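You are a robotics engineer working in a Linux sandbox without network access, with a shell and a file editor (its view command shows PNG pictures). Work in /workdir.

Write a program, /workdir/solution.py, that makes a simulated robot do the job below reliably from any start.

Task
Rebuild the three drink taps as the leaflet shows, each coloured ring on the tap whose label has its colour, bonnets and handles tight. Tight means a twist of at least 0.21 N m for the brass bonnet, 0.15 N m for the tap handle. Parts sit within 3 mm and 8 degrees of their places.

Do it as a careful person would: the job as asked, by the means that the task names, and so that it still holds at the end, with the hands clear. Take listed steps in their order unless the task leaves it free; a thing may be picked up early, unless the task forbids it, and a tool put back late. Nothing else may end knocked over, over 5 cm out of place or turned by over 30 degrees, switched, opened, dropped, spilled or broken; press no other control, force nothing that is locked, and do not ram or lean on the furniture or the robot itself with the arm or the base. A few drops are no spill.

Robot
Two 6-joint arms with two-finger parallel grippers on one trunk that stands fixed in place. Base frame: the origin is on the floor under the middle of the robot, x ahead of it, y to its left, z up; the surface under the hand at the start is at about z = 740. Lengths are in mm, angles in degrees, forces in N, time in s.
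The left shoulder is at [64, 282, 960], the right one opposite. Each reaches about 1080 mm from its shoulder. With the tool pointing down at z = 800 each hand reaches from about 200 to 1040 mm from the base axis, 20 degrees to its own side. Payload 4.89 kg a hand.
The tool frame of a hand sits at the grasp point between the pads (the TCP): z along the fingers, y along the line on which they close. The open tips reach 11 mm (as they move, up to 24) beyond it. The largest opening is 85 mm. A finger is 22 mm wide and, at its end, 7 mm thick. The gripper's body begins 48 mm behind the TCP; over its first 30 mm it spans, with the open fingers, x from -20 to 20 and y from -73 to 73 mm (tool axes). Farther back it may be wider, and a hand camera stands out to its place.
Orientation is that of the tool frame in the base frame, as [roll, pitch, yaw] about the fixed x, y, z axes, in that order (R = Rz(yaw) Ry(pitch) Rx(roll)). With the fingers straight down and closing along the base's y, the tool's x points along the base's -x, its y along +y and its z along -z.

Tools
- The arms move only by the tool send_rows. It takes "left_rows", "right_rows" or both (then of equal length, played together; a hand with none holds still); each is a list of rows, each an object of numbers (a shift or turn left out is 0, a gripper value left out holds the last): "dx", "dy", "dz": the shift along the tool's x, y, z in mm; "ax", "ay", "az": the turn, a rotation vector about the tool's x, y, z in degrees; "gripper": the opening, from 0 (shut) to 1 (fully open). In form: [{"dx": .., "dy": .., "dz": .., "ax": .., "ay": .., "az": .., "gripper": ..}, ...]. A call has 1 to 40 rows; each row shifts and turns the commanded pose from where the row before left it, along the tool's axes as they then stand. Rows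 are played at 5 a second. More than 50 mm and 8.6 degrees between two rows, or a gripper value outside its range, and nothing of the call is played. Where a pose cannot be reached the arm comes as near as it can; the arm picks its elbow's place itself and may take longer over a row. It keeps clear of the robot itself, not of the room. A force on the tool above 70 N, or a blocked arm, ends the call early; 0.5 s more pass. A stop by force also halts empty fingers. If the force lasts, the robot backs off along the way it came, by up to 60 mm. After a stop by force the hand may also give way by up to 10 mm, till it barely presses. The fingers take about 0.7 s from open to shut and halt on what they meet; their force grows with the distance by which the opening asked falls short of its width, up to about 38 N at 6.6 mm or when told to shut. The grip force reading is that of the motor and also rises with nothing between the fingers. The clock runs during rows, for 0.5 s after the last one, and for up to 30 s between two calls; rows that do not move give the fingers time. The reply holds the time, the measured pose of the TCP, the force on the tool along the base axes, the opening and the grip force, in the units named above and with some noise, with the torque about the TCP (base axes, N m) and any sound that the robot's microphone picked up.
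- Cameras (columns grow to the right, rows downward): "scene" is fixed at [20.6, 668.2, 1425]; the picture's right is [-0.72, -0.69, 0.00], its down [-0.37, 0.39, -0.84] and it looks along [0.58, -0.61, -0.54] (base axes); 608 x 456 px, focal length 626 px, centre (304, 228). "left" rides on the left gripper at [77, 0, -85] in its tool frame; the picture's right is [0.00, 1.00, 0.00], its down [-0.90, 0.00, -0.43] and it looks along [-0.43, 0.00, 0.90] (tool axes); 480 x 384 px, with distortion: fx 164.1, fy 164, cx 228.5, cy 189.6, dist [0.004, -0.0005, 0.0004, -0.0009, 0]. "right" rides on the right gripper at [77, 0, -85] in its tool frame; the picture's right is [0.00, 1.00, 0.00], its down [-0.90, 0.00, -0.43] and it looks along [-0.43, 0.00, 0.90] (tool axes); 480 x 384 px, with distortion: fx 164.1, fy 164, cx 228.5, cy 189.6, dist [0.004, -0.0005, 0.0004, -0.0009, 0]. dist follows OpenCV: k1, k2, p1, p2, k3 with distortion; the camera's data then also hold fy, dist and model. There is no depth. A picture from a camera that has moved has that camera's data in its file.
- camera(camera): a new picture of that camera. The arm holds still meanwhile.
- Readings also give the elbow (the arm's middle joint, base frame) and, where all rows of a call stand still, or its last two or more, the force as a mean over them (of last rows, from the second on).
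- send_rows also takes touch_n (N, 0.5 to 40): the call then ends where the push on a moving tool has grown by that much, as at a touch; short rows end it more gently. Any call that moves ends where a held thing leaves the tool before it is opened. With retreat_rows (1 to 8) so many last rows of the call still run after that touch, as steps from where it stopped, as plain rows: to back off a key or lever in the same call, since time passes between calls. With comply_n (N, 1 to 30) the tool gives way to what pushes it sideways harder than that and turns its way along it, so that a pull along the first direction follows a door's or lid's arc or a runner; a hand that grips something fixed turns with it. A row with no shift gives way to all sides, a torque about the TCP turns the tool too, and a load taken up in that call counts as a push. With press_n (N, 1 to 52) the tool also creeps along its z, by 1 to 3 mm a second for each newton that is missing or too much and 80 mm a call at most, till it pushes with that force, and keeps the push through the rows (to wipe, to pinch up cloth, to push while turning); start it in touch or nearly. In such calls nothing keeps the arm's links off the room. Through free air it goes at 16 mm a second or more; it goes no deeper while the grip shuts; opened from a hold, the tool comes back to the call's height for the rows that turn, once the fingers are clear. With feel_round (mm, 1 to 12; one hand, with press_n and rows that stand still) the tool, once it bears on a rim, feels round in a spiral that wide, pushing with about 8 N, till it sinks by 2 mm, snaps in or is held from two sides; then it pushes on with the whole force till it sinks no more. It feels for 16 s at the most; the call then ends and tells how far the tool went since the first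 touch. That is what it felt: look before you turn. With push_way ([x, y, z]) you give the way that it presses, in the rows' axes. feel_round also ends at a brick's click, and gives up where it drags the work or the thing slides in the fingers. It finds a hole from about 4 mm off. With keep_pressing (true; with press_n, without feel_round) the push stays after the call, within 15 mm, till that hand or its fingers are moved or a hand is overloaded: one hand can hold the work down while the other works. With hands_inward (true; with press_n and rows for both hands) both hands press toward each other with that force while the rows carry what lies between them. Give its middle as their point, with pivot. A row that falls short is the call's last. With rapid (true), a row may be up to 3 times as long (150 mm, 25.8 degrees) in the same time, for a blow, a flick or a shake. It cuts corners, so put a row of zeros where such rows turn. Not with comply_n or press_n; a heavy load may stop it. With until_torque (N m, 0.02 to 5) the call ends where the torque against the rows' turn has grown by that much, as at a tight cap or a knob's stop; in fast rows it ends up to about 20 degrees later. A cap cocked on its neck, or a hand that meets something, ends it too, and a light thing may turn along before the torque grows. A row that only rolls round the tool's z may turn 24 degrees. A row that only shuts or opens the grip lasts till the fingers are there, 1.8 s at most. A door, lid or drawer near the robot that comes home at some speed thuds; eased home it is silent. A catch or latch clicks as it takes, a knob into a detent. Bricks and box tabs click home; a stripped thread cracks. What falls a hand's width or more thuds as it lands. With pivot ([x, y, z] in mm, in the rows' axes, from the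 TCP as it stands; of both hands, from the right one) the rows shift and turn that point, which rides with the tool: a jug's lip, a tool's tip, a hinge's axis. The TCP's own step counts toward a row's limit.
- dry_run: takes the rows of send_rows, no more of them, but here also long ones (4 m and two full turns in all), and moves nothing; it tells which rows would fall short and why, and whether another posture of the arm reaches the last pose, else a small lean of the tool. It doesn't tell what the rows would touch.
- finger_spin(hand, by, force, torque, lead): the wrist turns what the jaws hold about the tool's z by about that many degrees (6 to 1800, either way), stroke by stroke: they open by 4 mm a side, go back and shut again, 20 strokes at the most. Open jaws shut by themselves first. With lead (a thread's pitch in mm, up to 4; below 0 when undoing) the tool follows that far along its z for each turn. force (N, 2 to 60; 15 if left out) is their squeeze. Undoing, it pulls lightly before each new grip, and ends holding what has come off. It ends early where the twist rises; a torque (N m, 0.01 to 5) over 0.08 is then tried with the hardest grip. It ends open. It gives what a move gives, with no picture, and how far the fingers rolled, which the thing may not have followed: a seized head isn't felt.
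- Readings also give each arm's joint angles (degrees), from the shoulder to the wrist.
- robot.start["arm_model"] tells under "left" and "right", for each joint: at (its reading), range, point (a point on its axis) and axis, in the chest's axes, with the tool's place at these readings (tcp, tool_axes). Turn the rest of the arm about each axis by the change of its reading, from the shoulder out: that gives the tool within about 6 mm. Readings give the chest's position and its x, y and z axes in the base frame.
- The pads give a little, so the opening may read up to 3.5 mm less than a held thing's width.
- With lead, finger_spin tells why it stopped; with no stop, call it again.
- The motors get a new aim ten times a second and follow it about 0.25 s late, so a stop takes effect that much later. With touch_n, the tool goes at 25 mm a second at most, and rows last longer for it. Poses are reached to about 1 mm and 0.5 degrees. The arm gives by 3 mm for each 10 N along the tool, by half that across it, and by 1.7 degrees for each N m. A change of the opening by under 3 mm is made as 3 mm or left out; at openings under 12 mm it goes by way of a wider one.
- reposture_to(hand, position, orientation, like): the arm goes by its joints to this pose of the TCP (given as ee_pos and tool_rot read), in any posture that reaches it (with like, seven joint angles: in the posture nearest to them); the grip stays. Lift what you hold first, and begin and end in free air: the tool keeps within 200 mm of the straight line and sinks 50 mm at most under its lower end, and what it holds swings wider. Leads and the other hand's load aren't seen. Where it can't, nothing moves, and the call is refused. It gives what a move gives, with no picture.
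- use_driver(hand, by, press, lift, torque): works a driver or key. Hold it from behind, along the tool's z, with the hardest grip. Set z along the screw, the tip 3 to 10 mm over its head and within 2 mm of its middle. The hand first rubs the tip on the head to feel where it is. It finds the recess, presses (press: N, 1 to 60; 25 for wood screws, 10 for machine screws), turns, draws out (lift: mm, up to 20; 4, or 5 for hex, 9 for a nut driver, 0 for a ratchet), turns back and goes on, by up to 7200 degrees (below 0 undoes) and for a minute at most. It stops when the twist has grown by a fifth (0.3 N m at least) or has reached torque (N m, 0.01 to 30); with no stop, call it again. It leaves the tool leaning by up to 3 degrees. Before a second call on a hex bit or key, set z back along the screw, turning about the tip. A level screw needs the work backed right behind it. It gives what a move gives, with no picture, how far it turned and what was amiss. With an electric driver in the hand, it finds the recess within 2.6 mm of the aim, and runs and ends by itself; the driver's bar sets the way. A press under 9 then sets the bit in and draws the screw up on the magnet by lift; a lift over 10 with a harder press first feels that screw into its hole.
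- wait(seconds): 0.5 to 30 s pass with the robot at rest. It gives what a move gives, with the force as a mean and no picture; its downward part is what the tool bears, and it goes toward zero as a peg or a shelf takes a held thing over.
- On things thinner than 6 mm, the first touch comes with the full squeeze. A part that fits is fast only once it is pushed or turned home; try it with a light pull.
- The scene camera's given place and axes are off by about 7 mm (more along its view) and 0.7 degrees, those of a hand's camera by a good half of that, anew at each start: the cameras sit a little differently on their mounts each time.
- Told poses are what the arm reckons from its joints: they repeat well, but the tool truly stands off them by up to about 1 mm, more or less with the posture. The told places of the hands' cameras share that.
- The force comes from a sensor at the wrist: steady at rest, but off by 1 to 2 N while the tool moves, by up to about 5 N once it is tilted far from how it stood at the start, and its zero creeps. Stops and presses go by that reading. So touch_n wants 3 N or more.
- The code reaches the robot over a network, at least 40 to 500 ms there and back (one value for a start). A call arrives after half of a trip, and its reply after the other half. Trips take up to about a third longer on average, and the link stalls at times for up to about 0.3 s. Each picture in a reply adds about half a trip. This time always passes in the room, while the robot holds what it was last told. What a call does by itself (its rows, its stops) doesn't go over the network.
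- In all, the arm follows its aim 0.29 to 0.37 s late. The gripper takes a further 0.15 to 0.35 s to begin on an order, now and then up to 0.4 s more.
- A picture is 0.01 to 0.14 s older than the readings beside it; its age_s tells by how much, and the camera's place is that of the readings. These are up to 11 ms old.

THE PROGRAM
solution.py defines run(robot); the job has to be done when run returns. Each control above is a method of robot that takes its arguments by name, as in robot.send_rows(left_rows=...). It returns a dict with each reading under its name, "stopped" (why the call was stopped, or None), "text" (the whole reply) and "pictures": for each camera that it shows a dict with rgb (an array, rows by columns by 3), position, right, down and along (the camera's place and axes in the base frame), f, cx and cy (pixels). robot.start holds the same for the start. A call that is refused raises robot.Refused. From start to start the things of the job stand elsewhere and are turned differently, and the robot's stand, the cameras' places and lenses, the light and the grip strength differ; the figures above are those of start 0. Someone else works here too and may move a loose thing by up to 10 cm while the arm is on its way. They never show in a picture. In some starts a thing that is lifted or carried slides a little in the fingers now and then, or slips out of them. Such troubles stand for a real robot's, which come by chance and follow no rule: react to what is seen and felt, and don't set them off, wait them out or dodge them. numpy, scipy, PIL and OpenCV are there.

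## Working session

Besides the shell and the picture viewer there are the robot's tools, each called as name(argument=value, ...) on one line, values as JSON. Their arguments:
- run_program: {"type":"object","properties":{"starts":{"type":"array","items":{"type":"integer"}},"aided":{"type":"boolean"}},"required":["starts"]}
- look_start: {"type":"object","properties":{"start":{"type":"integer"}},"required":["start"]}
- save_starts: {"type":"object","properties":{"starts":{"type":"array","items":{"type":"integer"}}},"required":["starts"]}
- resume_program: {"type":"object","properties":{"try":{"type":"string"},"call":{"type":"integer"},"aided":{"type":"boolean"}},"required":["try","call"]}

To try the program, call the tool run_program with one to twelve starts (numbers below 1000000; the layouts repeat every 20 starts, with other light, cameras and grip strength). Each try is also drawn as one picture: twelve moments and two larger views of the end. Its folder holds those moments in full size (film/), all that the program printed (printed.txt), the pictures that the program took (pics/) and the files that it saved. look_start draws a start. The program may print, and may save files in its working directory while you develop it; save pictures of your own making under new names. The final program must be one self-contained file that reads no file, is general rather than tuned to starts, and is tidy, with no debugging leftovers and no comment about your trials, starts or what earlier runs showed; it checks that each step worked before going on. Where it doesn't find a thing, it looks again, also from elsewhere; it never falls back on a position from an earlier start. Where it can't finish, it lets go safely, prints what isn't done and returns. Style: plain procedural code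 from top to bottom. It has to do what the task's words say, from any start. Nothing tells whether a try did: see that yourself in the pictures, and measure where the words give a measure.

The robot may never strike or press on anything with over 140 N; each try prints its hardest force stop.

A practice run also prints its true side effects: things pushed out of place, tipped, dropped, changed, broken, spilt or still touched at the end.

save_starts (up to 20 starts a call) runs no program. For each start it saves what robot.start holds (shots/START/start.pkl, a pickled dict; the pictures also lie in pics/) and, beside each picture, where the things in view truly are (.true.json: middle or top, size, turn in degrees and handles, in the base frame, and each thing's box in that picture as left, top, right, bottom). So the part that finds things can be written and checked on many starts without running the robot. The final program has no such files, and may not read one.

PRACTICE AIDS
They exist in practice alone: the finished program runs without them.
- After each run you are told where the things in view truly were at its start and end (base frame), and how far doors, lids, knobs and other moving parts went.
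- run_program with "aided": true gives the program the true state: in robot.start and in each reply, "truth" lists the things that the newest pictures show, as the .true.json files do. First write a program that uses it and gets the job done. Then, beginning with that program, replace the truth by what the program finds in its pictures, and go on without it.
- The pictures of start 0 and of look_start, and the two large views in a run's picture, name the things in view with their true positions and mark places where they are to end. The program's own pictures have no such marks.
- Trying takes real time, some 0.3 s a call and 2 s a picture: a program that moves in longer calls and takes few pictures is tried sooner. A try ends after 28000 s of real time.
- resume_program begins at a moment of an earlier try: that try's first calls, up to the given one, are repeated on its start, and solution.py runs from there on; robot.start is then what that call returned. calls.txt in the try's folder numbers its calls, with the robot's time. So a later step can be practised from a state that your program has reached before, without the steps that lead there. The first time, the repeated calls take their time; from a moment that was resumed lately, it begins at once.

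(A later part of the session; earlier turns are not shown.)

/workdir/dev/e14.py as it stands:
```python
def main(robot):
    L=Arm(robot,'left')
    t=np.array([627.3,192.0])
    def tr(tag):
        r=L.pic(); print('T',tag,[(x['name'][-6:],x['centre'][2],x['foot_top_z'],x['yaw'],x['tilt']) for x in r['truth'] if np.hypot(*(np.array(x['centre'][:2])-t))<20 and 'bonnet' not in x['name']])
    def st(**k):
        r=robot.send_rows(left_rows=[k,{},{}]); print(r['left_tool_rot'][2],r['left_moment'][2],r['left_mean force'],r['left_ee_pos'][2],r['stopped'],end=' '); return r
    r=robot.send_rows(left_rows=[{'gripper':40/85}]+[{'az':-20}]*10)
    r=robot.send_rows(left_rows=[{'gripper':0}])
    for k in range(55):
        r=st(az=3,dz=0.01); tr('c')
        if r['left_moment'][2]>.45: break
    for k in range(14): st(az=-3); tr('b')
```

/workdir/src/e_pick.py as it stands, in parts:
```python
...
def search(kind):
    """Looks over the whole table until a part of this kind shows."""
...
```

run_program(starts=[120,125,127,129], aided=true)

```text
start 120: the program ran to its end; ended at 1013 s after 582 calls; force stops 0; side effects: none; picture: runs/020_start120/film.png
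truly, at the start (base frame, mm): tap head middle [653.0, 103.0, 796.0], turned -86.0 degrees; tap lever middle [584.0, 330.0, 777.0], turned -81.0 degrees; nylon bush middle [580.0, -323.0, 744.0], turned -110.0 degrees; blue ring middle [441.0, 145.0, 747.0], turned 56.0 degrees; tap lever middle [643.0, 340.0, 777.0], turned -81.0 degrees; nylon bush middle [714.0, -236.0, 744.0], turned 24.0 degrees; red ring middle [688.0, -85.0, 747.0], turned -43.0 degrees; tap lever middle [703.0, 349.0, 777.0], turned -81.0 degrees; nylon bush middle [530.0, 78.0, 744.0], turned -54.0 degrees; yellow ring middle [598.0, -109.0, 747.0], turned 36.0 degrees; brass bonnet middle [529.0, -66.0, 750.0], turned -173.0 degrees; tap handle middle [575.0, 389.0, 810.0], turned 99.0 degrees; brass bonnet middle [720.0, -292.0, 750.0], turned 48.0 degrees; tap handle middle [634.0, 399.0, 810.0], turned 99.0 degrees; brass bonnet middle [542.0, -137.0, 750.0], turned -3.0 degrees; tap handle middle [693.0, 409.0, 810.0], turned 99.0 degrees
truly, at the end (base frame, mm): tap head middle [652.0, 103.0, 796.0], turned -87.0 degrees; blue ring middle [626.0, 193.0, 872.0], turned 57.0 degrees; red ring middle [632.0, 103.0, 872.0], turned 96.0 degrees; yellow ring middle [637.0, 12.0, 872.0], turned 35.0 degrees; brass bonnet middle [627.0, 192.0, 854.0], turned 177.0 degrees; tap handle middle [626.0, 192.0, 925.0], turned -53.0 degrees; brass bonnet middle [637.0, 12.0, 854.0], turned 43.0 degrees; tap handle middle [632.0, 103.0, 925.0], turned -57.0 degrees; brass bonnet middle [632.0, 102.0, 854.0], turned -10.0 degrees; tap handle middle [637.0, 12.0, 925.0], turned -61.0 degrees; drying rack middle [639.0, 369.0, 758.0], turned -81.0 degrees

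start 125: the program ran to its end; ended at 1215 s after 583 calls; force stops 0; side effects: none; picture: runs/020_start125/film.png
truly, at the start (base frame, mm): tap head middle [594.0, 61.0, 796.0], turned -92.0 degrees; tap lever middle [600.0, 312.0, 777.0], turned -88.0 degrees; nylon bush middle [374.0, 6.0, 744.0], turned -81.0 degrees; blue ring middle [394.0, -68.0, 747.0], turned 84.0 degrees; tap lever middle [660.0, 314.0, 777.0], turned -88.0 degrees; nylon bush middle [530.0, -135.0, 744.0], turned 149.0 degrees; red ring middle [620.0, -192.0, 747.0], turned 149.0 degrees; tap lever middle [720.0, 316.0, 777.0], turned -88.0 degrees; nylon bush middle [742.0, -14.0, 744.0], turned 49.0 degrees; yellow ring middle [728.0, -385.0, 747.0], turned 100.0 degrees; brass bonnet middle [384.0, -300.0, 750.0], turned 53.0 degrees; tap handle middle [598.0, 372.0, 810.0], turned 92.0 degrees; brass bonnet middle [441.0, 17.0, 750.0], turned -97.0 degrees; tap handle middle [658.0, 374.0, 810.0], turned 92.0 degrees; brass bonnet middle [722.0, -283.0, 750.0], turned -159.0 degrees; tap handle middle [718.0, 375.0, 810.0], turned 92.0 degrees
truly, at the end (base frame, mm): tap head middle [594.0, 61.0, 796.0], turned -92.0 degrees; blue ring middle [576.0, 152.0, 872.0], turned 83.0 degrees; red ring middle [574.0, 61.0, 872.0], turned 148.0 degrees; yellow ring middle [571.0, -28.0, 872.0], turned 115.0 degrees; brass bonnet middle [574.0, 62.0, 854.0], turned 46.0 degrees; tap handle middle [576.0, 152.0, 925.0], turned -60.0 degrees; brass bonnet middle [577.0, 152.0, 854.0], turned -106.0 degrees; tap handle middle [574.0, 62.0, 925.0], turned -66.0 degrees; brass bonnet middle [571.0, -28.0, 854.0], turned -164.0 degrees; tap handle middle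 [571.0, -28.0, 925.0], turned -55.0 degrees; catch cup middle [515.0, 610.0, 769.0], turned -90.0 degrees; grind collar middle [595.0, 655.0, 755.0], turned 90.0 degrees; ring burr middle [590.0, 755.0, 754.0], turned -90.0 degrees

start 127: the program ran to its end; ended at 1213 s after 591 calls; force stops 0; side effects: none; picture: runs/020_start127/film.png
truly, at the start (base frame, mm): tap head middle [604.0, 56.0, 796.0], turned -72.0 degrees; tap lever middle [535.0, 331.0, 777.0], turned -109.0 degrees; nylon bush middle [673.0, -204.0, 744.0], turned 149.0 degrees; blue ring middle [594.0, -199.0, 747.0], turned 58.0 degrees; tap lever middle [592.0, 311.0, 777.0], turned -109.0 degrees; nylon bush middle [431.0, 48.0, 744.0], turned -125.0 degrees; red ring middle [726.0, -270.0, 747.0], turned -158.0 degrees; tap lever middle [648.0, 292.0, 777.0], turned -109.0 degrees; nylon bush middle [681.0, -149.0, 744.0], turned 110.0 degrees; yellow ring middle [534.0, -276.0, 747.0], turned -178.0 degrees; brass bonnet middle [398.0, -258.0, 750.0], turned 137.0 degrees; tap handle middle [555.0, 388.0, 810.0], turned 71.0 degrees; brass bonnet middle [478.0, -290.0, 750.0], turned 21.0 degrees; tap handle middle [611.0, 368.0, 810.0], turned 71.0 degrees; brass bonnet middle [537.0, -339.0, 750.0], turned -11.0 degrees; tap handle middle [668.0, 348.0, 810.0], turned 71.0 degrees
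truly, at the end (base frame, mm): tap head middle [603.0, 55.0, 796.0], turned -73.0 degrees; blue ring middle [557.0, 134.0, 872.0], turned 58.0 degrees; red ring middle [584.0, 49.0, 872.0], turned -138.0 degrees; yellow ring middle [612.0, -37.0, 872.0], turned 178.0 degrees; brass bonnet middle [557.0, 135.0, 854.0], turned 131.0 degrees; tap handle middle [557.0, 135.0, 925.0], turned -27.0 degrees; brass bonnet middle [584.0, 49.0, 854.0], turned 67.0 degrees; tap handle middle [584.0, 49.0, 925.0], turned -31.0 degrees; brass bonnet middle [611.0, -37.0, 854.0], turned 3.0 degrees; tap handle middle [612.0, -37.0, 925.0], turned -42.0 degrees; grind collar middle [595.0, 655.0, 755.0], turned 90.0 degrees; drying rack middle [602.0, 340.0, 758.0], turned -109.0 degrees

start 129: the program ran to its end; ended at 1072 s after 548 calls; force stops 0; side effects: none; picture: runs/020_start129/film.png
truly, at the start (base frame, mm): tap head middle [642.0, 84.0, 796.0], turned -100.0 degrees; tap lever middle [654.0, 315.0, 777.0], turned -90.0 degrees; nylon bush middle [615.0, -145.0, 744.0], turned -165.0 degrees; blue ring middle [479.0, -87.0, 747.0], turned -105.0 degrees; tap lever middle [714.0, 315.0, 777.0], turned -90.0 degrees; nylon bush middle [681.0, -239.0, 744.0], turned 140.0 degrees; red ring middle [676.0, -287.0, 747.0], turned 117.0 degrees; tap lever middle [774.0, 315.0, 777.0], turned -90.0 degrees; nylon bush middle [721.0, -136.0, 744.0], turned -78.0 degrees; yellow ring middle [481.0, -18.0, 747.0], turned 151.0 degrees; brass bonnet middle [430.0, 128.0, 750.0], turned -114.0 degrees; tap handle middle [654.0, 375.0, 810.0], turned 90.0 degrees; brass bonnet middle [525.0, -182.0, 750.0], turned -3.0 degrees; tap handle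 middle [714.0, 375.0, 810.0], turned 90.0 degrees; brass bonnet middle [396.0, 12.0, 750.0], turned -92.0 degrees; tap handle middle [774.0, 375.0, 810.0], turned 90.0 degrees
truly, at the end (base frame, mm): tap head middle [642.0, 83.0, 796.0], turned -100.0 degrees; blue ring middle [637.0, 176.0, 872.0], turned -111.0 degrees; red ring middle [622.0, 87.0, 872.0], turned 103.0 degrees; yellow ring middle [607.0, -2.0, 872.0], turned 149.0 degrees; brass bonnet middle [622.0, 87.0, 854.0], turned -121.0 degrees; tap handle middle [637.0, 175.0, 925.0], turned -69.0 degrees; brass bonnet middle [607.0, -2.0, 854.0], turned -10.0 degrees; tap handle middle [622.0, 87.0, 925.0], turned -60.0 degrees; brass bonnet middle [637.0, 175.0, 854.0], turned 103.0 degrees; tap handle middle [607.0, -2.0, 925.0], turned -60.0 degrees; catch cup middle [515.0, 660.0, 769.0], turned -90.0 degrees; thumb nut middle [515.0, 740.0, 747.0], turned 90.0 degrees; grind collar middle [595.0, 705.0, 755.0], turned 90.0 degrees
```

```bash
cd /workdir && ls runs/020_start120 && cut -c1-260 runs/020_start120/log.txt
```

```text
calls.txt
film
film.png
log.pkl
log.txt
pics
printed.txt
solution.py
[15|16|22s] rough {'head': ([640., 105., 273.]), 'rack': ([640., 370., 100.]), 'leaflet': ([790.,  10.,   0.])}
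[46|48|63s] calibrated [633.01 101.93 273.82] 0.7166163141993958 [-0.04  0.05 -0.05 -3.09 -1.4  -7.54]
[46|49|63s] ('blue', 'red', 'yellow')
[46|50|63s] parts [(-0.66480994), (-0.055273905)] [640. 370. 280.] [('blue ring', ([441., 146.])), ('bush', ([530.,  79.])), ('bush', ([ 580., -322.])), ('bonnet', ([ 543., -137.])), ('bonnet', ([529., -66.])), ('yellow ring', ([ 598., -108.])), ('red ring', (
[46|51|63s] == lever 0
[49|55|69s] rack [638.63 369.48 279.34] 0.65
[52|59|73s] rack near [ 2.15  0.84 -0.3 ] 0.78
[54|62|77s] gripped lever 7.9 [  0.61  -0.14 812.2 ] [-0.4, 0.5, 0.2]
[60|69|83s] head 0 0.8 [ 0.23 -0.27]
[62|72|88s] lowered [ 0.38 -0.23  0.9 ] [-0.4, 0.3, 1.1] stopped in row 11 (left hand): the force
[67|78|94s] == lever 1
[70|82|98s] rack [638.62 369.01 279.32] 0.62
[73|86|101s] rack near [-1.16  1.15 -0.06] 0.78
[75|89|105s] gripped lever 7.9 [  0.03   0.6  811.9 ] [-0.3, 0.4, 0.3]
[81|96|112s] head 1 0.83 [ 0.29 -0.05]
[83|99|117s] lowered [-0.11  0.17  0.8 ] [0.0, -0.1, 0.7] stopped in row 11 (left hand): the force
[88|105|123s] == lever 2
[91|109|127s] rack [638.99 369.13 279.14] 0.67
[94|113|130s] rack near [-2.56  0.83  0.11] 0.84
[96|116|134s] gripped lever 7.9 [ -0.29  -0.15 812.8 ] [-0.1, 0.4, 0.2]
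[102|123|141s] head 2 0.82 [ 0.58 -1.07]
[104|126|146s] lowered [ 0.3  -0.33  1.6 ] [0.0, 0.0, 0.4] stopped in row 11 (left hand): the force
[109|132|152s] == bush 0
[112|136|155s] take left bush [529.78  78.61] [ 0.25 -0.6 ] 2 0.98 0.73 blue
[115|140|160s] gripped 20.8 [  0.48   0.09 765.  ]
[120|146|165s] head 0 0.97 [-0.25 -0.04]
[120|147|165s] in hand 0.29 0.44 [-0.09  0.03]
[122|150|171s] lowered [ 0.39 -0.44 -0.3 ] [0.0, 0.8, 1.2] stopped in row 17 (left hand): the force
[127|156|177s] == bush 1
[136|166|191s] right mount [ 580.44 -323.83   -0.     -0.  ] [ 580.44 -322.28]
[140|171|196s] take right bush [ 580.44 -322.28] [-0.05  0.25] 86 0.91 0.98 blue
[143|175|201s] gripped 20.8 [ -0.19  -0.07 765.1 ]
[154|187|222s] take left bush [ 515. -250.] [ 0.68 -0.63] -1 0.94 0.73 blue
[157|191|227s] gripped 19.9 [  0.22   0.03 765.2 ]
[162|197|232s] head 1 0.99 [-0.09  0.13]
[162|198|232s] in hand 0.31 0.67 [ 0.11 -0.24]
[164|201|238s] lowered [ 0.1  -0.02 -0.1 ] [-0.5, 0.4, 0.8] stopped in row 17 (left hand): the force
[169|207|244s] == bush 2
[174|213|256s] take right bush [ 713.83 -235.44] [ 0.9  -1.95] -71 0.97 0.9 blue
[177|217|261s] gripped 20.8 [ -0.03  -0.4  765.1 ]
[188|229|284s] take left bush [ 605. -175.] [-0.98  1.93] 2 0.98 0.73 blue
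[191|233|289s] gripped 20.8 [ -0.42   0.07 764.7 ]
[196|239|294s] head 2 0.99 [-0.74  0.25]
[196|240|294s] in hand 0.29 0.69 [ 0.9  -0.02]
[198|243|300s] lowered [ 0.54 -0.22  0.  ] [-0.3, 0.4, 1.0] stopped in row 17 (left hand): the force
[203|249|305s] == bonnet 0
[206|253|309s] take left bonnet [529.11 -65.94] [-0.15 -0.03] 5 0.95 0.75 yellow
[209|257|314s] gripped 30.8 [ -0.16   0.38 766.1 ]
[214|263|319s] head 0 0.96 [ 0.3  -0.39]
[214|264|319s] in hand 0.88 0.83 [ 0.57 -0.11]
[216|267|325s] lowered [ 0.52 -0.67 -0.4 ] [0.0, 0.6, 0.4] stopped in row 17 (left hand): the force
[217|269|327s] stroke 8 [  0.25  -0.6  874.8 ] -172 0.03 [0.3, 0.4, 0.2] 
[221|274|340s] stroke 15 [  0.05  -0.5  869.1 ] -172 0.03 [0.1, 1.0, 3.3] 
[225|279|352s] stroke 15 [  0.15  -0.3  869.  ] -171 0.01 [-0.8, 0.4, 3.0] 
[229|284|364s] stroke 15 [  0.05  -0.4  866.5 ] -91 -0.03 [-0.3, -0.3, 1.0] stopped in row 13 (left hand): the torqu
[234|290|370s] curve [0.03, 0.08, 0.14, 0.39, 0.57]
[240|297|376s] == bonnet 1
[243|301|381s] take left bonnet [ 542.61 -136.67] [ 0.03 -0.85] 1 0.92 0.77 yellow
[246|305|387s] gripped 30.8 [ -0.14  -0.58 765.7 ]
[251|311|392s] head 1 1.0 [ 0.1  -0.32]
[251|312|392s] in hand 0.86 0.85 [ 0.45 -0.01]
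[253|315|398s] lowered [-0.11 -0.36 -1.1 ] [0.2, -0.1, 0.8] stopped in row 17 (left hand): the force
[254|317|401s] stroke 8 [  0.05  -0.19 874.3 ] -173 0.02 [3.2, -0.3, 2.5] 
[258|322|415s] stroke 15 [ -0.75  -0.19 870.2 ] -179 0.02 [-0.7, 0.4, 2.6] 
[262|327|428s] stroke 15 [ -0.45  -0.39 867.6 ] -179 0.03 [0.3, 0.3, 3.0] 
[266|332|441s] stroke 15 [ -0.35  -0.59 865.3 ] -94 -0.03 [0.1, 0.3, 0.7] stopped in row 13 (left hand): the torqu
[271|338|447s] curve [0.03, 0.01, 0.1, 0.28, 0.42]
[277|345|454s] == bonnet 2
[282|351|464s] take right bonnet [ 720.06 -291.72] [ 0.83 -2.38] -70 0.91 0.6 yellow
[285|355|470s] gripped 30.8 [  0.31  -0.3  766.2 ]
[296|367|491s] take left bonnet [ 605. -175.] [-0.23  2.32] 2 0.94 0.77 yellow
[299|371|497s] gripped 30.4 [ -0.27  -0.12 766.1 ]
[304|377|502s] head 2 1.0 [-0.03  0.23]
[304|378|502s] in hand 0.86 0.83 [ 0.69 -0.05]
[306|381|508s] lowered [-0.17 -0.33 -0.6 ] [0.0, 0.5, 0.8] stopped in row 17 (left hand): the force
[307|383|511s] stroke 8 [ -0.46  -0.08 874.8 ] -172 0.05 [-0.2, 0.6, 2.9] 
[311|388|523s] stroke 15 [ -1.06   0.02 868.7 ] -186 0.04 [0.5, 0.2, 3.0] 
[315|393|536s] stroke 15 [ -0.36  -0.28 866.  ] -186 0.02 [-3.9, 1.1, 4.4] 
[319|398|549s] stroke 15 [ -0.56   0.92 865.  ] -104 -0.03 [-0.3, 1.1, 0.2] stopped in row 13 (left hand): the torqu
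[339|419|577s] curve [0.05, 0.04, 0.08, 0.27, 0.36, 0.39, 0.27, 0.35, 0.2, 0.28, 0.23, 0.4, 0.32, 0.3, 0.35, 0.29, 0.23, 0.13, 0.34, 0.51]
[345|426|585s] == blue ring 0
[348|430|589s] take left blue ring [440.94 145.94] [ 0.06 -0.62] 1 0.9 0.77 blue
[351|434|595s] gripped 24.0 [ -0.31   0.18 765.9 ]
[356|440|600s] head 0 0.97 [-0.65  0.39]
[356|441|600s] in hand 0.78 0.73 [ 0.76 -0.12]
[358|444|605s] lowered [0.06 0.16 0.1 ] [0.0, 0.6, 1.5] stopped in row 13 (left hand): the force
[363|450|610s] == red ring 1
[366|454|616s] take left red ring [688.44 -85.22] [  6.33 -10.5 ] 86 0.02 0.0 yellow
[374|463|627s] take left red ring [ 663.17 -145.28] [-0.36 -0.62] -139 0.93 0.65 red
[377|467|632s] gripped 24.0 [  0.59  -0.2  765.2 ]
[382|473|637s] head 1 0.99 [-0.26 -0.05]
[382|474|637s] in hand 0.8 0.73 [ 0.28 -0.19]
[384|477|640s] lowered [ 0.32 -0.08 25.5 ] [-0.3, 0.3, -0.6] stopped in row 5 (left hand): the force 
[385|479|649s] felt 3 [-1.48 -1.18 -0.1 ] [0.6, 0.3, -0.3] stopped in row 5 (left hand): it sank and bears again, or is
[390|485|654s] == yellow ring 2
[393|489|658s] take left yellow ring [ 598.61 -108.44] [-0.4  -0.71] 6 0.9 0.77 yellow
[396|493|662s] gripped 23.2 [ -0.01  -0.05 766.2 ]
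[401|499|667s] head 2 0.97 [-0.94  0.14]
[401|500|667s] in hand 0.8 0.73 [ 0.48 -0.01]
[403|503|672s] lowered [ 0.01 -0.21  0.2 ] [0.0, 0.1, 0.3] stopped in row 13 (left hand): the force
[408|509|677s] == handle 0
[411|513|682s] rack [638.6  369.35 279.22] 0.66
[414|517|685s] rack near [1.34 0.51 0.25] 0.61
[416|520|689s] gripped handle 28.3 [  0.33   0.06 848.  ] [-0.2, 0.7, 0.1]
[422|527|696s] head 0 0.96 [-0.25 -0.39]
[424|530|700s] lowered [-0.21 -0.12  0.7 ] [0.0, -0.7, 0.6] stopped in row 7 (left hand): the force 
[425|532|703s] stroke 8 [ -0.41  -0.22 967.2 ] -173 0.02 [0.5, -0.1, 2.5] 
[429|537|716s] stroke 15 [ -0.01  -0.32 961.3 ] -171 0.0 [-0.1, 0.2, 2.7] 
[433|542|728s] stroke 15 [ -0.11  -0.12 959.5 ] -171 0.01 [-0.5, -0.2, 2.9] 
[437|547|741s] stroke 15 [ -0.01  -0.12 957.1 ] -171 0.02 [-0.4, 0.4, 2.7] 
[441|552|753s] stroke 15 [  0.09   0.28 955.4 ] -134 -0.15 [-0.1, 0.7, 0.6] stopped in row 15 (left hand): the torqu
[450|562|765s] curve [0.18, 0.19, 0.23, 0.25, 0.35, 0.42, 0.42, 0.46, 0.49]
[455|568|774s] stroke 15 [  0.29  -0.32 955.9 ] 158 -0.05 [-0.3, -0.7, -0.1] stopped in row 2 (left hand): the torque
[457|571|777s] curve [0.17, 0.54]
[463|578|784s] == handle 1
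[466|582|788s] rack [638.59 369.04 279.29] 0.69
[470|587|792s] rack near [-0.43  0.66  0.03] 0.68
[472|590|797s] gripped handle 28.3 [  0.85   0.16 847.5 ] [0.0, -0.2, 0.6]
[478|597|805s] head 1 0.97 [ 0.15 -0.41]
[480|600|808s] lowered [ 0.41 -0.19 -0.1 ] [-0.1, 0.4, 0.3] stopped in row 7 (left hand): the force 
[481|602|811s] stroke 8 [  0.11   0.21 966.2 ] -173 0.01 [-0.5, -0.6, 0.7] 
[485|607|824s] stroke 15 [ -0.19   0.51 961.1 ] -179 0.02 [-0.5, 0.1, 2.6] 
[489|612|836s] stroke 15 [  0.41   0.11 959.7 ] -180 0.01 [0.1, 0.1, 2.7] 
[493|617|848s] stroke 15 [  0.31   0.21 958.  ] -179 0.01 [-1.7, 0.4, 2.6] 
[497|622|860s] stroke 15 [  0.31   0.51 956.9 ] -137 -0.11 [0.9, -0.4, 0.6] stopped in row 14 (left hand): the torqu
[507|633|874s] curve [0.11, 0.14, 0.19, 0.21, 0.22, 0.26, 0.29, 0.34, 0.42, 0.42]
[512|639|882s] stroke 15 [ -0.29  -0.29 957.2 ] 149 -0.06 [-0.4, -0.8, 0.5] stopped in row 2 (left hand): the torque
[517|645|889s] curve [0.05, 0.35, 0.48, 0.48, 0.51]
[523|652|896s] == handle 2
[526|656|900s] rack [638.42 369.29 279.28] 0.73
[530|661|905s] rack near [-1.   -0.43 -0.27] 0.53
[532|664|909s] gripped handle 28.3 [  0.1    0.43 848.2 ] [-0.4, 0.6, 0.3]
[538|671|916s] head 2 0.96 [-0.19  0.02]
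[540|674|920s] lowered [ 0.03 -0.25  0.4 ] [-0.5, 0.3, 1.0] stopped in row 7 (left hand): the force 
[541|676|923s] stroke 8 [ -0.17   0.15 967.  ] -173 0.01 [1.1, -2.2, 2.6] 
[545|681|936s] stroke 15 [ -0.47   0.25 960.9 ] -186 0.02 [0.7, -1.1, 2.2] 
[549|686|949s] stroke 15 [  0.03   0.25 959.2 ] -186 0.03 [0.1, -0.6, 2.8] 
[553|691|963s] stroke 15 [ -0.37  -0.25 957.  ] -186 0.02 [-0.2, -0.1, 2.8] 
[557|696|975s] stroke 15 [ -0.97  -0.85 955.4 ] -148 -0.1 [0.6, -0.9, 0.9] stopped in row 14 (left hand): the torqu
[566|706|987s] curve [0.12, 0.12, 0.13, 0.19, 0.2, 0.24, 0.27, 0.31, 0.36]
[571|712|997s] stroke 15 [ -0.47  -0.45 955.7 ] 142 -0.41 [-0.6, -0.1, 0.0] stopped in row 2 (left hand): the torque
[574|716|1001s] curve [0.42, 0.45, 0.51]
[582|725|1013s] END {'parts': [], 'safe': 1010, 'lever': [], 'handle': [], 'head': ([631.99, 102.79, 273.43]), 'rack': ([638.42, 369.29, 279.28]), 'leaflet': ([790.,  10.,   0.]), 'labels': ('blue', 'red', 'yellow'), 'taken': (766.2)} {'left': {'base': ([ 60.,
                            [-0.,  1., -0.],
                            [ 0.,  0.,  1.]])), 'wood': ([138.72,  87.34,  45.97], dtype=float32)}, 'right': {'base': ([  60., -420.]), 'aside': (-133.88989), 'mount': ([ 0.,  0.,  0., -0., -0.,  0.]), 'offsets': [([ 0.44, -0.17,  0.39]), ([-0.07, -0.11,  0.36
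                            [ 0.,  1.,  0.],
                            [ 0., -0.,  1.]])), 'wood': ([166.29, 105.96,  58.07], dtype=float32)}}
```

View /workdir/runs/020_start120/film.png

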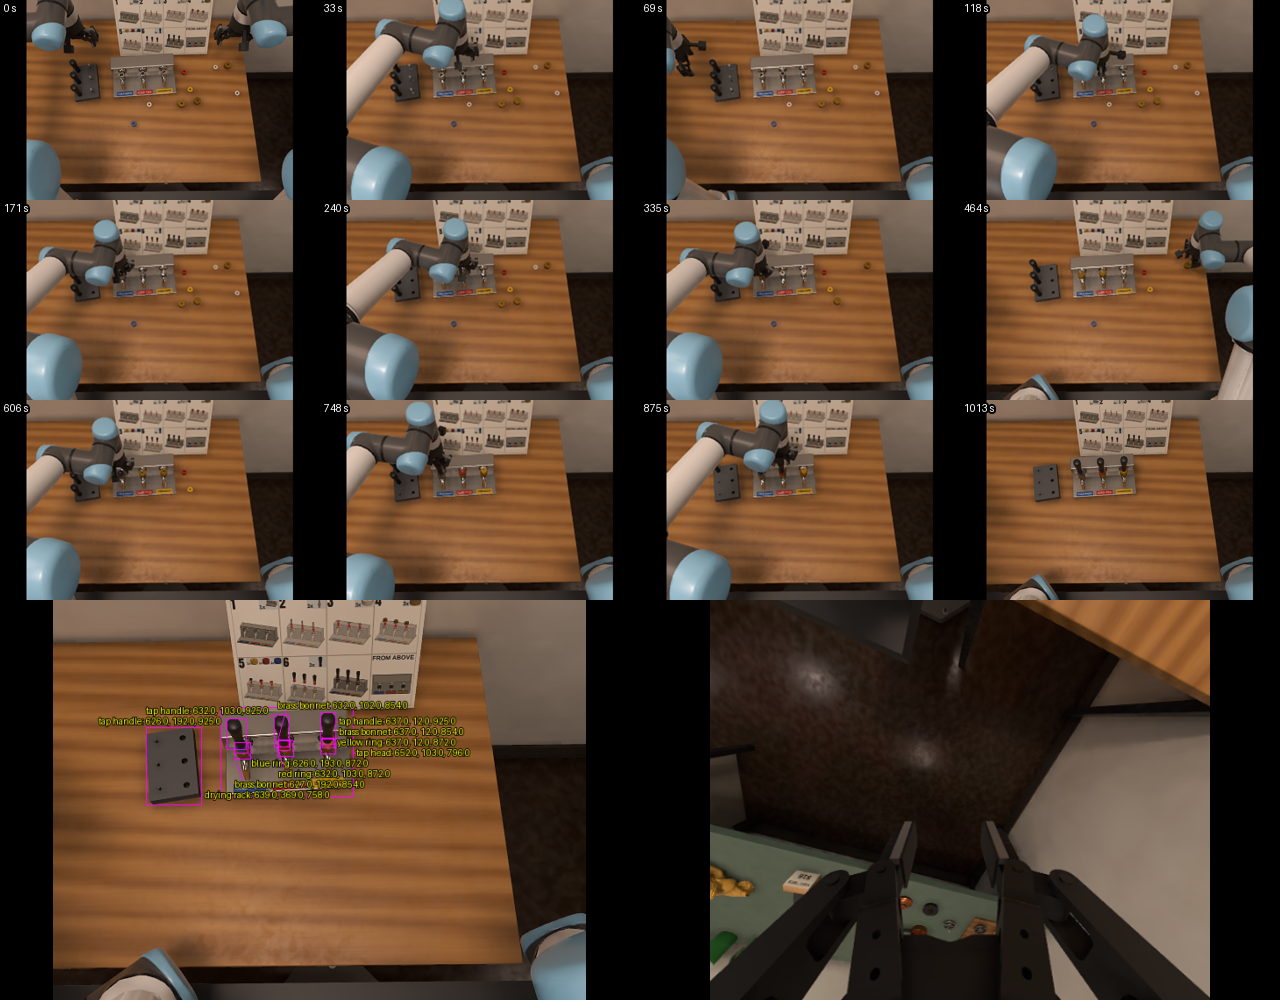

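```bash
cd /workdir && for s in 125 127 129; do echo "### $s"; grep -E "LOST|SOUND|felt|stopped in row . \(left hand\): the held|travel|touched|again|right mount|calibrated|curve" runs/020_start$s/log.txt | cut -c1-210; done
```

```text
### 125
[45|47|71s] calibrated [574.39  61.68 268.32] 0.8038392321535693 [-0.02  0.08  0.16 -1.15 -2.35  5.87]
[83|100|153s] felt 3 [ 0.41 -1.38 -0.1 ] [-0.1, -0.4, 0.6] stopped in row 5 (left hand): it sank and bears again, or is
[197|249|369s] curve [0.34, 0.36, 0.32, 0.23, 0.23, 0.23, 0.22, 0.43]
[240|303|467s] curve [0.04, 0.04, 0.05, 0.11, 0.32, 0.36, 0.26, 0.25, 0.18, 0.27, 0.44]
[255|320|496s] right mount [ 722.45 -282.5     3.89    4.53] [ 721.67 -282.5 ]
[298|375|600s] curve [0.3, 0.46]
[318|402|634s] felt 3 [0.39 0.76 0.9 ] [0.0, -0.6, 0.6] stopped in row 5 (left hand): it sank and bears again, or is
[337|428|671s] felt 3 [-1.48 -1.08 -0.2 ] [1.4, 0.5, 0.4] stopped in row 5 (left hand): it sank and bears again, or is
[415|518|836s] felt 3 [-1.73  0.58 -0.2 ] [1.5, -1.2, 0.5] stopped in row 5 (left hand): it sank and bears again, or is
[460|575|939s] curve [0.21, 0.23, 0.3, 0.35, 0.36, 0.42, 0.46]
[467|584|954s] curve [0.14, 0.54]
[491|615|998s] felt 3 [-0.09 -2.78  1.  ] [0.2, 0.3, 0.9] stopped in row 5 (left hand): it sank and bears again, or is
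[516|646|1068s] curve [0.14, 0.17, 0.2, 0.22, 0.27, 0.29, 0.34, 0.4]
[524|656|1084s] curve [0.04, 0.16, 0.54]
[575|719|1200s] curve [0.16, 0.2, 0.21, 0.23, 0.26, 0.32, 0.37, 0.4, 0.45, 0.47, 0.56]
### 127
[44|46|74s] calibrated [584.58  49.57 287.55] 0.767246550689862 [-0.06  0.1   0.18  0.44 -1.32 -5.25]
[152|188|263s] right mount [ 673.28 -204.33   -1.9    -3.25] [ 672.5  -204.33]
[216|270|402s] curve [0.04, 0.05, 0.08, 0.26, 0.41]
[236|297|444s] felt 3 [-1.53 -2.9  10.2 ] [0.2, -0.3, 1.5] stopped in row 5 (left hand): it sank and bears again, or is
[238|301|449s] felt 4 [-1.03 -2.2   1.8 ] [-0.5, 0.3, 0.7] stopped in row 5 (left hand): it sank and bears again, or is
[262|331|514s] curve [0.01, 0.04, 0.05, 0.08, 0.15, 0.28, 0.42]
[315|397|638s] curve [0.04, 0.05, 0.16, 0.33, 0.43]
[335|424|678s] felt 3 [-1.8   0.46  0.2 ] [1.0, -0.9, 0.5] stopped in row 5 (left hand): it sank and bears again, or is
[370|468|754s] felt 3 [-2.01 -0.45  0.3 ] [1.2, -1.0, -0.3] stopped in row 5 (left hand): it sank and bears again, or is
[456|572|927s] curve [0.06, 0.07, 0.11, 0.1, 0.1, 0.11, 0.07, 0.09, 0.07, 0.09, 0.1, 0.12, 0.1, 0.1, 0.11, 0.11, 0.11, 0.12, 0.16, 0.2, 0.2, 0.24, 0.28, 0.33, 0.39, 0.41, 0.47, 0.44, 0.5, 0.52]
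[532|660|1084s] curve [0.07, 0.05, 0.05, 0.06, 0.05, 0.05, 0.09, 0.08, 0.07, 0.07, 0.08, 0.02, 0.1, 0.07, 0.06, 0.04, 0.07, 0.1, 0.11, 0.11, 0.11, 0.09, 0.13, 0.13, 0.17, 0.16, 0.24, 0.25, 0.3, 0.37, 0.38, 0.44
[583|723|1198s] curve [0.17, 0.18, 0.24, 0.27, 0.33, 0.33, 0.37, 0.46, 0.5, 0.48, 0.53]
### 129
[45|47|67s] calibrated [622.88  87.02 260.32] 0.8284371327849589 [-0.28  0.19 -0.09 -0.87  4.87 -0.3 ]
[135|165|216s] right mount [ 720.78 -136.89   -3.62   -1.54] [ 720.   -136.11]
[240|297|425s] curve [0.01, 0.1, 0.23, 0.46]
[275|343|506s] curve [0.17, 0.36, 0.42]
[312|391|589s] curve [-0.08, 0.36, 0.4, 0.38, 0.41]
[332|418|627s] felt 3 [-0.88  1.04  0.6 ] [1.8, 0.5, -0.2] stopped in row 5 (left hand): it sank and bears again, or is
[385|486|732s] felt 3 [-0.64 -1.67  0.7 ] [0.2, 1.3, 1.3] stopped in row 5 (left hand): it sank and bears again, or is
[427|540|824s] curve [0.11, 0.16, 0.17, 0.23]
[441|556|848s] curve [0.01, 0.05, 0.16, 0.36, 0.43, 0.43, 0.48, 0.48, 0.51]
[492|619|955s] curve [0.16, 0.17, 0.22, 0.23, 0.26, 0.32, 0.35, 0.41, 0.43, 0.49, 0.53]
[540|679|1058s] curve [0.2, 0.25, 0.24, 0.33, 0.38, 0.43, 0.43, 0.52]
```

```bash
cd /workdir && for r in 011 012 013 014 015 016 017; do echo "### $r: $(head -1 runs/${r}_start0/calls.txt | cut -c1-100)"; python - <<EOF
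import re
t=open('runs/${r}_start0/printed.txt').read().split('\n'); out=[]; m=None
for l in t:
    if l.startswith('T ') or l.startswith('TRUTH'):
        y={k:v for k,v in re.findall(r"\('([ a-z]+)', \[[^]]*\], (-?[\d.]+)",l)}
        f=lambda n:[v for k,v in y.items() if n in k]
        out.append(f"{m}:h{''.join(f('handle'))}/l{''.join(f('lever'))}".replace('.0/','/').removesuffix('.0'))
    else:
        g=re.search(r"\[-?[\d.]+, -?[\d.]+, (-?0\.\d+)\] \[",l)
        if g: m=g.group(1)
print(' '.join(out))
EOF
done; cat dev/e14.py dev/e15.py dev/e16.py | grep -v "def tr\|r=L.pic\|def st" | cut -c1-220
```

```text
### 011: 1 3.4 s send_rows
0.14:h-11/l-93 0.2:h-25/l-93 0.36:h-40/l-94 0.49:h-49/l-94 0.49:h-49/l-94
### 012: 1 3.4 s send_rows
0.5:h-57/l 0.54:h-61/l 0.57:h-63/l 0.55:h-65/l -0.49:h-55/l -0.26:h-40/l -0.16:h-25/l -0.06:h-10/l -0.05:h5/l -0.04:h20/l -0.04:h35/l -0.01:h50/l -0.01:h50/l
### 013: 1 3.4 s send_rows
None:h4/l-87 None:h4/l-86 None:h-136/l-89 None:h-57/l-92 None:h23/l-93 None:h104/l-93 None:h-176/l-93 None:h9/l-81 0.02:h3/l-87 0.06:h-3/l-93 0.27:h-8/l-98 0.56:h-11/l-101 0.33:h-9/l-99 0.18:h-7/l-98 0.13:h-6/l-96 0.04:h-4/l-94 0.0:h-2/l-92 -0.02:h0/l-90 -0.01:h2/l-88 -0.03:h4/l-86 -0.01:h6/l-84 -0.01:h8/l-82 -0.01:h8/l-82
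### 014: 1 3.4 s send_rows
None:h/l None:h/l None:h/l None:h/l None:h/l None:h/l None:h/l None:h/l
### 015: 1 3.4 s send_rows

### 016: 1 3.4 s send_rows
None:h/l None:h/l None:h/l None:h/l None:h/l None:h/l None:h/l
### 017: 1 3.4 s send_rows
None:h/l None:h/l None:h/l None:h/l None:h/l
def main(robot):
    L=Arm(robot,'left')
    t=np.array([627.3,192.0])
        r=robot.send_rows(left_rows=[k,{},{}]); print(r['left_tool_rot'][2],r['left_moment'][2],r['left_mean force'],r['left_ee_pos'][2],r['stopped'],end=' '); return r
    r=robot.send_rows(left_rows=[{'gripper':40/85}]+[{'az':-20}]*10)
    r=robot.send_rows(left_rows=[{'gripper':0}])
    for k in range(55):
        r=st(az=3,dz=0.01); tr('c')
        if r['left_moment'][2]>.45: break
    for k in range(14): st(az=-3); tr('b')
def main(robot):
    L=Arm(robot,'left')
    t=np.array([627.3,192.0])
        r=robot.send_rows(left_rows=[k,{},{}]); print(r['left_tool_rot'][2],r['left_moment'][2],r['left_mean force'],r['left_ee_pos'][2],r['left_width'],r['stopped'],end=' '); return r
    for k in range(16):
        r=st(az=2); tr('c')
    for k in range(20): st(az=-2); tr('b')
    for k in range(20): r=st(az=2); tr('c')
    L.p,L.R=pose(r,'left')
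    L.grip(50); L.go([L.p[0],L.p[1],1000])
    p=(529,-66); t=np.array([639.3,11.5])
    L.go([*p,1000],down(0),g=50/85); L.go([*p,820]); L.go([*p,766]); L.grip(0); L.go([*p,1000])
    L.go([*t,1000],down(4)); L.go([*t,940]); L.go([*t,925]); L.go([*t,870],step=2,touch_n=4); tr('touch')
    r=robot.send_rows(left_rows=[{}]*5,press_n=6,feel_round=3); print(r['stopped'],r['left_ee_pos']); tr('felt')
    L.p,L.R=pose(r,'left'); L.go([*t,L.p[2]],down(4))
    for k in range(6):
        r=robot.send_rows(left_rows=[{'az':20}]*(7 if k in(0,4) else 14),press_n=4,until_torque=0.1); print(r['stopped'],r['left_ee_pos'],r['left_tool_rot'],r['left_moment'],r['time_s']); tr('man')
        if r['stopped'] or k==4: break
        r=robot.send_rows(left_rows=[{'gripper':45/85}]+[{'az':-20}]*14)
        r=robot.send_rows(left_rows=[{'gripper':0}])
def main(robot):
    L=Arm(robot,'left')
        r=robot.send_rows(left_rows=[k,{},{}]); print(r['left_tool_rot'][2],r['left_moment'][2],r['left_ee_pos'][2],r['left_width'],r['stopped'],end=' '); return r
    p=(542,-137); t=np.array([639.3,11.0])
    L.go([*p,1000],down(0),g=50/85); L.go([*p,820]); L.go([*p,766]); L.grip(0); L.go([*p,1000])
    L.go([*t,1000],down(4)); L.go([*t,940]); L.go([*t,925]); L.go([*t,870],step=2,touch_n=4); tr('touch')
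    r=robot.send_rows(left_rows=[{}]*5,press_n=6,feel_round=3); print(r['stopped'],r['left_ee_pos']); tr('felt')
    L.p,L.R=pose(r,'left'); L.go([*t,L.p[2]],down(4))
    for k in range(6):
        r=robot.send_rows(left_rows=[{'az':20}]*7 if k==0 else [{'az':20}]*14 if k<3 else [{'az':7}]*40,press_n=4,until_torque=0.1); print(r['stopped'],r['left_ee_pos'],r['left_tool_rot'],r['left_moment'],r['time_s']); t
        if r['stopped']: break
        r=robot.send_rows(left_rows=[{'gripper':45/85}]+[{'az':-20}]*14)
        r=robot.send_rows(left_rows=[{'gripper':0}])
    for k in range(14): st(az=-2); tr('b')
    for k in range(30): st(az=2); tr('c')
```

```bash
cd /workdir && cat dev/e13.py | grep -v "def tr\|r=L.pic" | cut -c1-200; for r in 013 014 015; do echo "### $r"; sed -E "s/[][(),']//g; s/\.0 / /g; s/\.0$//; s/stopped in row/STOP/; s/None//g; s/handle/h/g; s/ lever/l/g; s/bonnet.*//" runs/${r}_start0/printed.txt | cut -c1-110 | awk '{printf "%s | ", $0} NR%2==0{print ""}' | head -$([ $r = 015 ] && echo 40 || echo 14); done
```

```text
def main(robot):
    L=Arm(robot,'left')
    t=np.array([627.3,192.0])
    def st(**k):
        r=robot.send_rows(left_rows=[k,{},{}]); print(r['left_tool_rot'][2],r['left_moment'][2],r['left_mean force'],r['left_ee_pos'][2],r['stopped'],end=' '); return r
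    r=robot.send_rows(left_rows=[{}]*5,press_n=8,feel_round=2); print(r['stopped'],r['left_ee_pos']); tr('felt')
    L.p,L.R=pose(r,'left'); L.go([*t,L.p[2]],down(4))
    for k in range(6):
        r=robot.send_rows(left_rows=[{'az':20}]*(7 if k in(0,5) else 14),press_n=4,until_torque=0.1); print(r['stopped'],r['left_ee_pos'],r['left_tool_rot'],r['left_moment'],r['time_s']); tr('man')
        if r['stopped'] or k==5: break
        r=robot.send_rows(left_rows=[{'gripper':40/85}]+[{'az':-20}]*14)
        r=robot.send_rows(left_rows=[{'gripper':0}])
    robot.send_rows(left_rows=[{'dz':-1}])
    for k in range(45):
        r=st(az=3)
        if r['left_moment'][2]>.05 or k%4==0: tr('c')
        else: print()
        if r['left_moment'][2]>.45: break
    for k in range(4): st(az=-3); tr('b')
    for k in range(8): st(dz=-1); tr('pull')
    robot.send_rows(left_rows=[{'gripper':50/85}]); tr('open')
### 013
left go  627.3  191.3 1000.  -> 627.5 191.3 999.6 -180 0.5 111 -0.2 -0.2 -0.4 50.4  304.1 | left go  575  389 1000 -> 576.1 389 1000.2 -179.6 0 -81.3 0 -0.7 0 50.4  309.1 | 
left go 575 389 900 -> 575.5 389 899.9 -179.7 0.1 -80.9 0 0 0.5 50.4  310.4 | left go 575 389 848 -> 575 389 847.3 -179.8 0 -80.9 -0.1 0 0.3 50.4  311.5 | 
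left grip 0 575.1 389 847.5 28.3 37.1 0 0.3 0.6  313.6 | left go 575 389 900 -> 574.9 389 899.9 -179.7 0 -80.9 0 -0.3 -1.1 28.3  315.5 | 
left go  575  389 1020 -> 574.9 388.8 1019.9 -179.8 0 -80.9 0 -0.2 -0.7 28.3  316.8 | left go  627.3  192.  1020.  -> 626.4 190.7 1019.2 -180 0.3 -176.2 0 0.1 -0.5 28.3  319.9 | 
left go 627.3 192.  997.  -> 627.4 192.6 997.3 -180 0.3 -176.2 0.1 -0.4 -0.3 28.3  320.8 | left go 627.3 192.  982.  -> 627.1 192.4 982.3 -180 0.3 -176.2 0.2 -0.2 -0.2 28.3  321.6 | 
left go 627.3 192.  940.  -> 627.7 192.7 975.7 -180 0.3 -176.2 0.1 -0.3 1 28.3 STOP 5 left hand: the force on  | T touch l 627 191 860 -87 1  | 
STOP 5 left hand: it sank and bears again or is held from two sides; the commanded pose is now the measured on | T felt l 627 192 860 -86 1  | 
 625.1 193.1 966.2 179.4 0.7 43.6 0.02 0.04 0.03 333.1 | T man l 627 191 860 -89 1  | 
 626 192.5 964.2 178.8 0.5 43.6 -0.04 -0.24 0.01 342.3 | T man l 627 191 860 -92 1  | 
 625.6 192.9 961.9 178.7 0.8 43.5 -0.1 -0.28 0.03 352.1 | T man l 627 191 860 -93 1  | 
 625.4 192.9 960.1 178.9 0.4 43.9 -0.1 -0.2 0.02 361.5 | T man l 627 191 860 -93 1  | 
 625.2 192.5 958.1 178.8 0.7 43.5 -0.13 -0.27 0.02 371.4 | T man l 626 191 860 -93 1  | 
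STOP 11 left hand: the torque grew by the amount asked; the commanded pose is now the measured one 625.1 193.2 | T man l 626 191 860 -81 2  | 
145.5 0.03 -0.03 0 0.23 -0.36 -0.1 956.6  | 142.8 0.1 -0.03 0.02 0.07 -0.42 -0.08 956.6  | 
### 014
 626.7 193.9 975.2 | T felt l 860 828 892 -86 2 h 938 892 984 3 0 | 
left go 627.3 192.  975.2 -> 627.6 192.9 975.4 179.7 0 -175.2 -0.2 -0.9 8.3 28.3  341.7 |  627.1 193.2 972.5 -179.3 0.1 45 0.05 0.02 0 343.8 | 
T man l 860 829 892 -87 2 h 935 889 982 -135 1 |  627.7 192.7 971.6 -179.8 0 44.6 -0.19 -0.13 0.03 353.3 | 
T man l 860 829 892 -90 0 h 928 882 975 -55 0 |  627 192.8 969 -179.9 -0.2 45.2 -0.05 -0.03 0.03 363 | 
T man l 860 829 892 -91 1 h 927 881 974 25 1 |  627.3 193 966 -179.9 -0.1 44.8 -0.17 -0.14 0.02 372.4 | 
T man l 860 829 892 -91 0 h 927 880 973 105 0 |  627.2 192.5 963.9 -179.8 -0.2 44.7 -0.08 -0.14 0.02 381.7 | 
T man l 860 829 892 -92 0 h 926 879 972 -176 0 |  627.3 192.2 962.3 -179.7 0 -175.1 -0.25 -0.15 0.02 389.3 | 
T man l 860 829 892 -92 0 h 925 879 971 45 0 | -177.7 0 0.16 -2.37 -0.07 962.4  T c l 861 829 892 -92 0 h 925 879 971 42 0 | 
179.1 0.03 0.75 -2.88 0 962.4   | 175.9 0.01 0.5 -2.88 0.01 962.4   | 
173.1 0.02 -0.71 -2.89 -0.03 962.4   | 170.1 0.03 -0.35 -3.71 -0.31 962.3  T c l 861 829 892 -92 0 h 925 879 971 30 0 | 
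167.2 0.02 -0.32 -2.46 -0.06 962.3   | 164.1 0.03 -0.72 -2.8 -0.14 962.3   | 
160.9 0.01 -0.91 -1.41 0.17 962.3   | 158.2 0 -0.34 -1.89 -0.07 962.3  T c l 860 829 892 -93 1 h 925 879 971 18 0 | 
155.2 0.02 -1 -1.31 -0.09 962.2   | 152.2 0.01 -0.5 -1.75 -0.26 962.2   | 
149.1 0.01 -0.69 -1.89 -0.12 962.3   | 145.9 0.02 -1.1 -1.22 0.01 962.2  T c l 861 829 892 -93 0 h 925 879 971 6 0 | 
### 015
-112.7 0.01 0.25 -0.27 -0.13 961.8  T c l 861 829 892 -93 1 h 925 878 971 -92 1 | -115.8 0 -0.01 0.02 -0.08 961.8  T c l 861 829 892 -93 1 h 925 878 971 -96 1 | 
-118.8 0.01 -0.09 -0.21 -0.13 961.8  T c l 861 829 892 -93 1 h 925 878 971 -98 1 | -121.9 0.02 0.11 -0.38 -0.28 961.8  T c l 861 829 892 -93 1 h 925 878 971 -102 1 | 
-125 0 -0.12 -0.27 -0.06 961.7  T c l 861 829 892 -93 1 h 925 878 971 -105 1 | -127.6 0.01 0.05 -0.11 -0.18 961.7  T c l 861 829 892 -93 1 h 925 878 971 -107 1 | 
-130.7 0.02 0.06 -0.12 -0.12 961.7  T c l 861 829 892 -93 1 h 925 878 971 -110 1 | -133.8 0.03 0.14 -0.24 -0.3 961.7  T c l 861 829 892 -93 1 h 925 878 971 -113 1 | 
-136.9 0.02 -0.23 -0.43 -0.23 961.7  T c l 861 829 892 -93 1 h 925 878 971 -117 1 | -139.9 0.04 0 -0.28 0.01 961.7  T c l 861 829 892 -93 1 h 925 878 971 -120 1 | 
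-143 0.06 0.22 -0.2 -0.26 961.7  T c l 861 829 892 -94 1 h 925 878 971 -123 1 | -145.7 0.07 -0.01 -0.25 -0.13 961.7  T c l 861 829 892 -95 1 h 925 878 971 -125 1 | 
-148.7 0.1 0.36 -0.52 -0.2 961.7  T c l 861 829 892 -96 0 h 925 878 971 -128 1 | -151.8 0.1 -0.2 -0.65 -0.16 961.7  T c l 861 829 892 -96 0 h 925 878 971 -131 0 | 
-154.7 0.13 -0.05 -0.45 -0.13 961.7  T c l 861 829 892 -96 0 h 925 878 971 -134 0 | -157.6 0.16 -0.07 -0.26 -0.29 961.7  T c l 861 829 892 -97 0 h 925 878 971 -137 0 | 
-160.8 0.19 -0.16 -0.37 -0.23 961.6  T c l 861 829 892 -97 0 h 925 878 971 -140 0 | -163.5 0.18 0 -0.4 -0.13 961.8  T c l 861 829 892 -97 0 h 925 878 971 -143 0 | 
-166.5 0.21 -0.41 -0.92 -0.31 961.8  T c l 861 829 892 -98 0 h 925 878 971 -146 0 | -169.1 0.44 -0.25 -1.2 -0.18 961.8  T c l 861 829 892 -100 0 h 925 878 971 -149 0 | 
-171.9 0.53 0.45 -2.26 -0.28 961.8  T c l 861 829 892 -101 0 h 925 878 971 -149 0 | -169.4 0.22 -0.07 -0.89 -0.25 961.8  T b l 861 829 892 -99 0 h 924 878 971 -147 0 | 
-166.9 0.07 -0.06 -0.4 -0.19 961.8  T b l 861 829 892 -96 0 h 925 878 971 -144 0 | -163.9 0.01 -0.03 -0.28 -0.39 961.8  T b l 861 829 892 -93 0 h 925 878 971 -141 0 | 
-160.9 -0.01 0.14 -0.06 -0.33 961.8  T b l 861 829 892 -90 0 h 925 878 971 -138 0 | -158.2 0 -0.06 -0.35 -0.57 961.8  T b l 861 829 892 -87 0 h 925 878 971 -136 0 | 
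-155 -0.03 -0.35 -0.18 -0.29 961.8  T b l 861 829 892 -84 0 h 925 878 971 -132 0 | -151.9 -0.03 -0.09 -0.05 -0.31 961.8  T b l 861 829 892 -81 0 h 924 878 971 -129 0 | 
-149.2 -0.05 -0.13 -0.3 -0.44 961.8  T b l 861 829 892 -79 0 h 925 878 971 -127 0 | -146.4 -0.14 -0.49 -0.93 -0.29 961.8  T b l 861 829 892 -76 0 h 925 878 971 -124 0 | 
-143.2 -0.18 -0.33 -0.54 -0.56 961.8  T b l 861 829 892 -75 0 h 925 878 971 -121 0 | -140.4 -0.18 -0.14 -0.58 -0.17 961.9  T b l 861 829 892 -75 0 h 925 878 971 -118 0 | 
-137.4 -0.19 -0.81 -1.34 -0.5 961.9  T b l 861 829 892 -75 0 h 925 878 971 -115 0 | -134.2 -0.16 -0.28 -0.65 -0.32 961.9  T b l 861 829 892 -75 0 h 925 878 971 -112 0 | 
-131.5 -0.15 -0.15 -0.54 -0.27 961.9  T b l 861 829 892 -75 0 h 925 878 971 -109 0 | 
```

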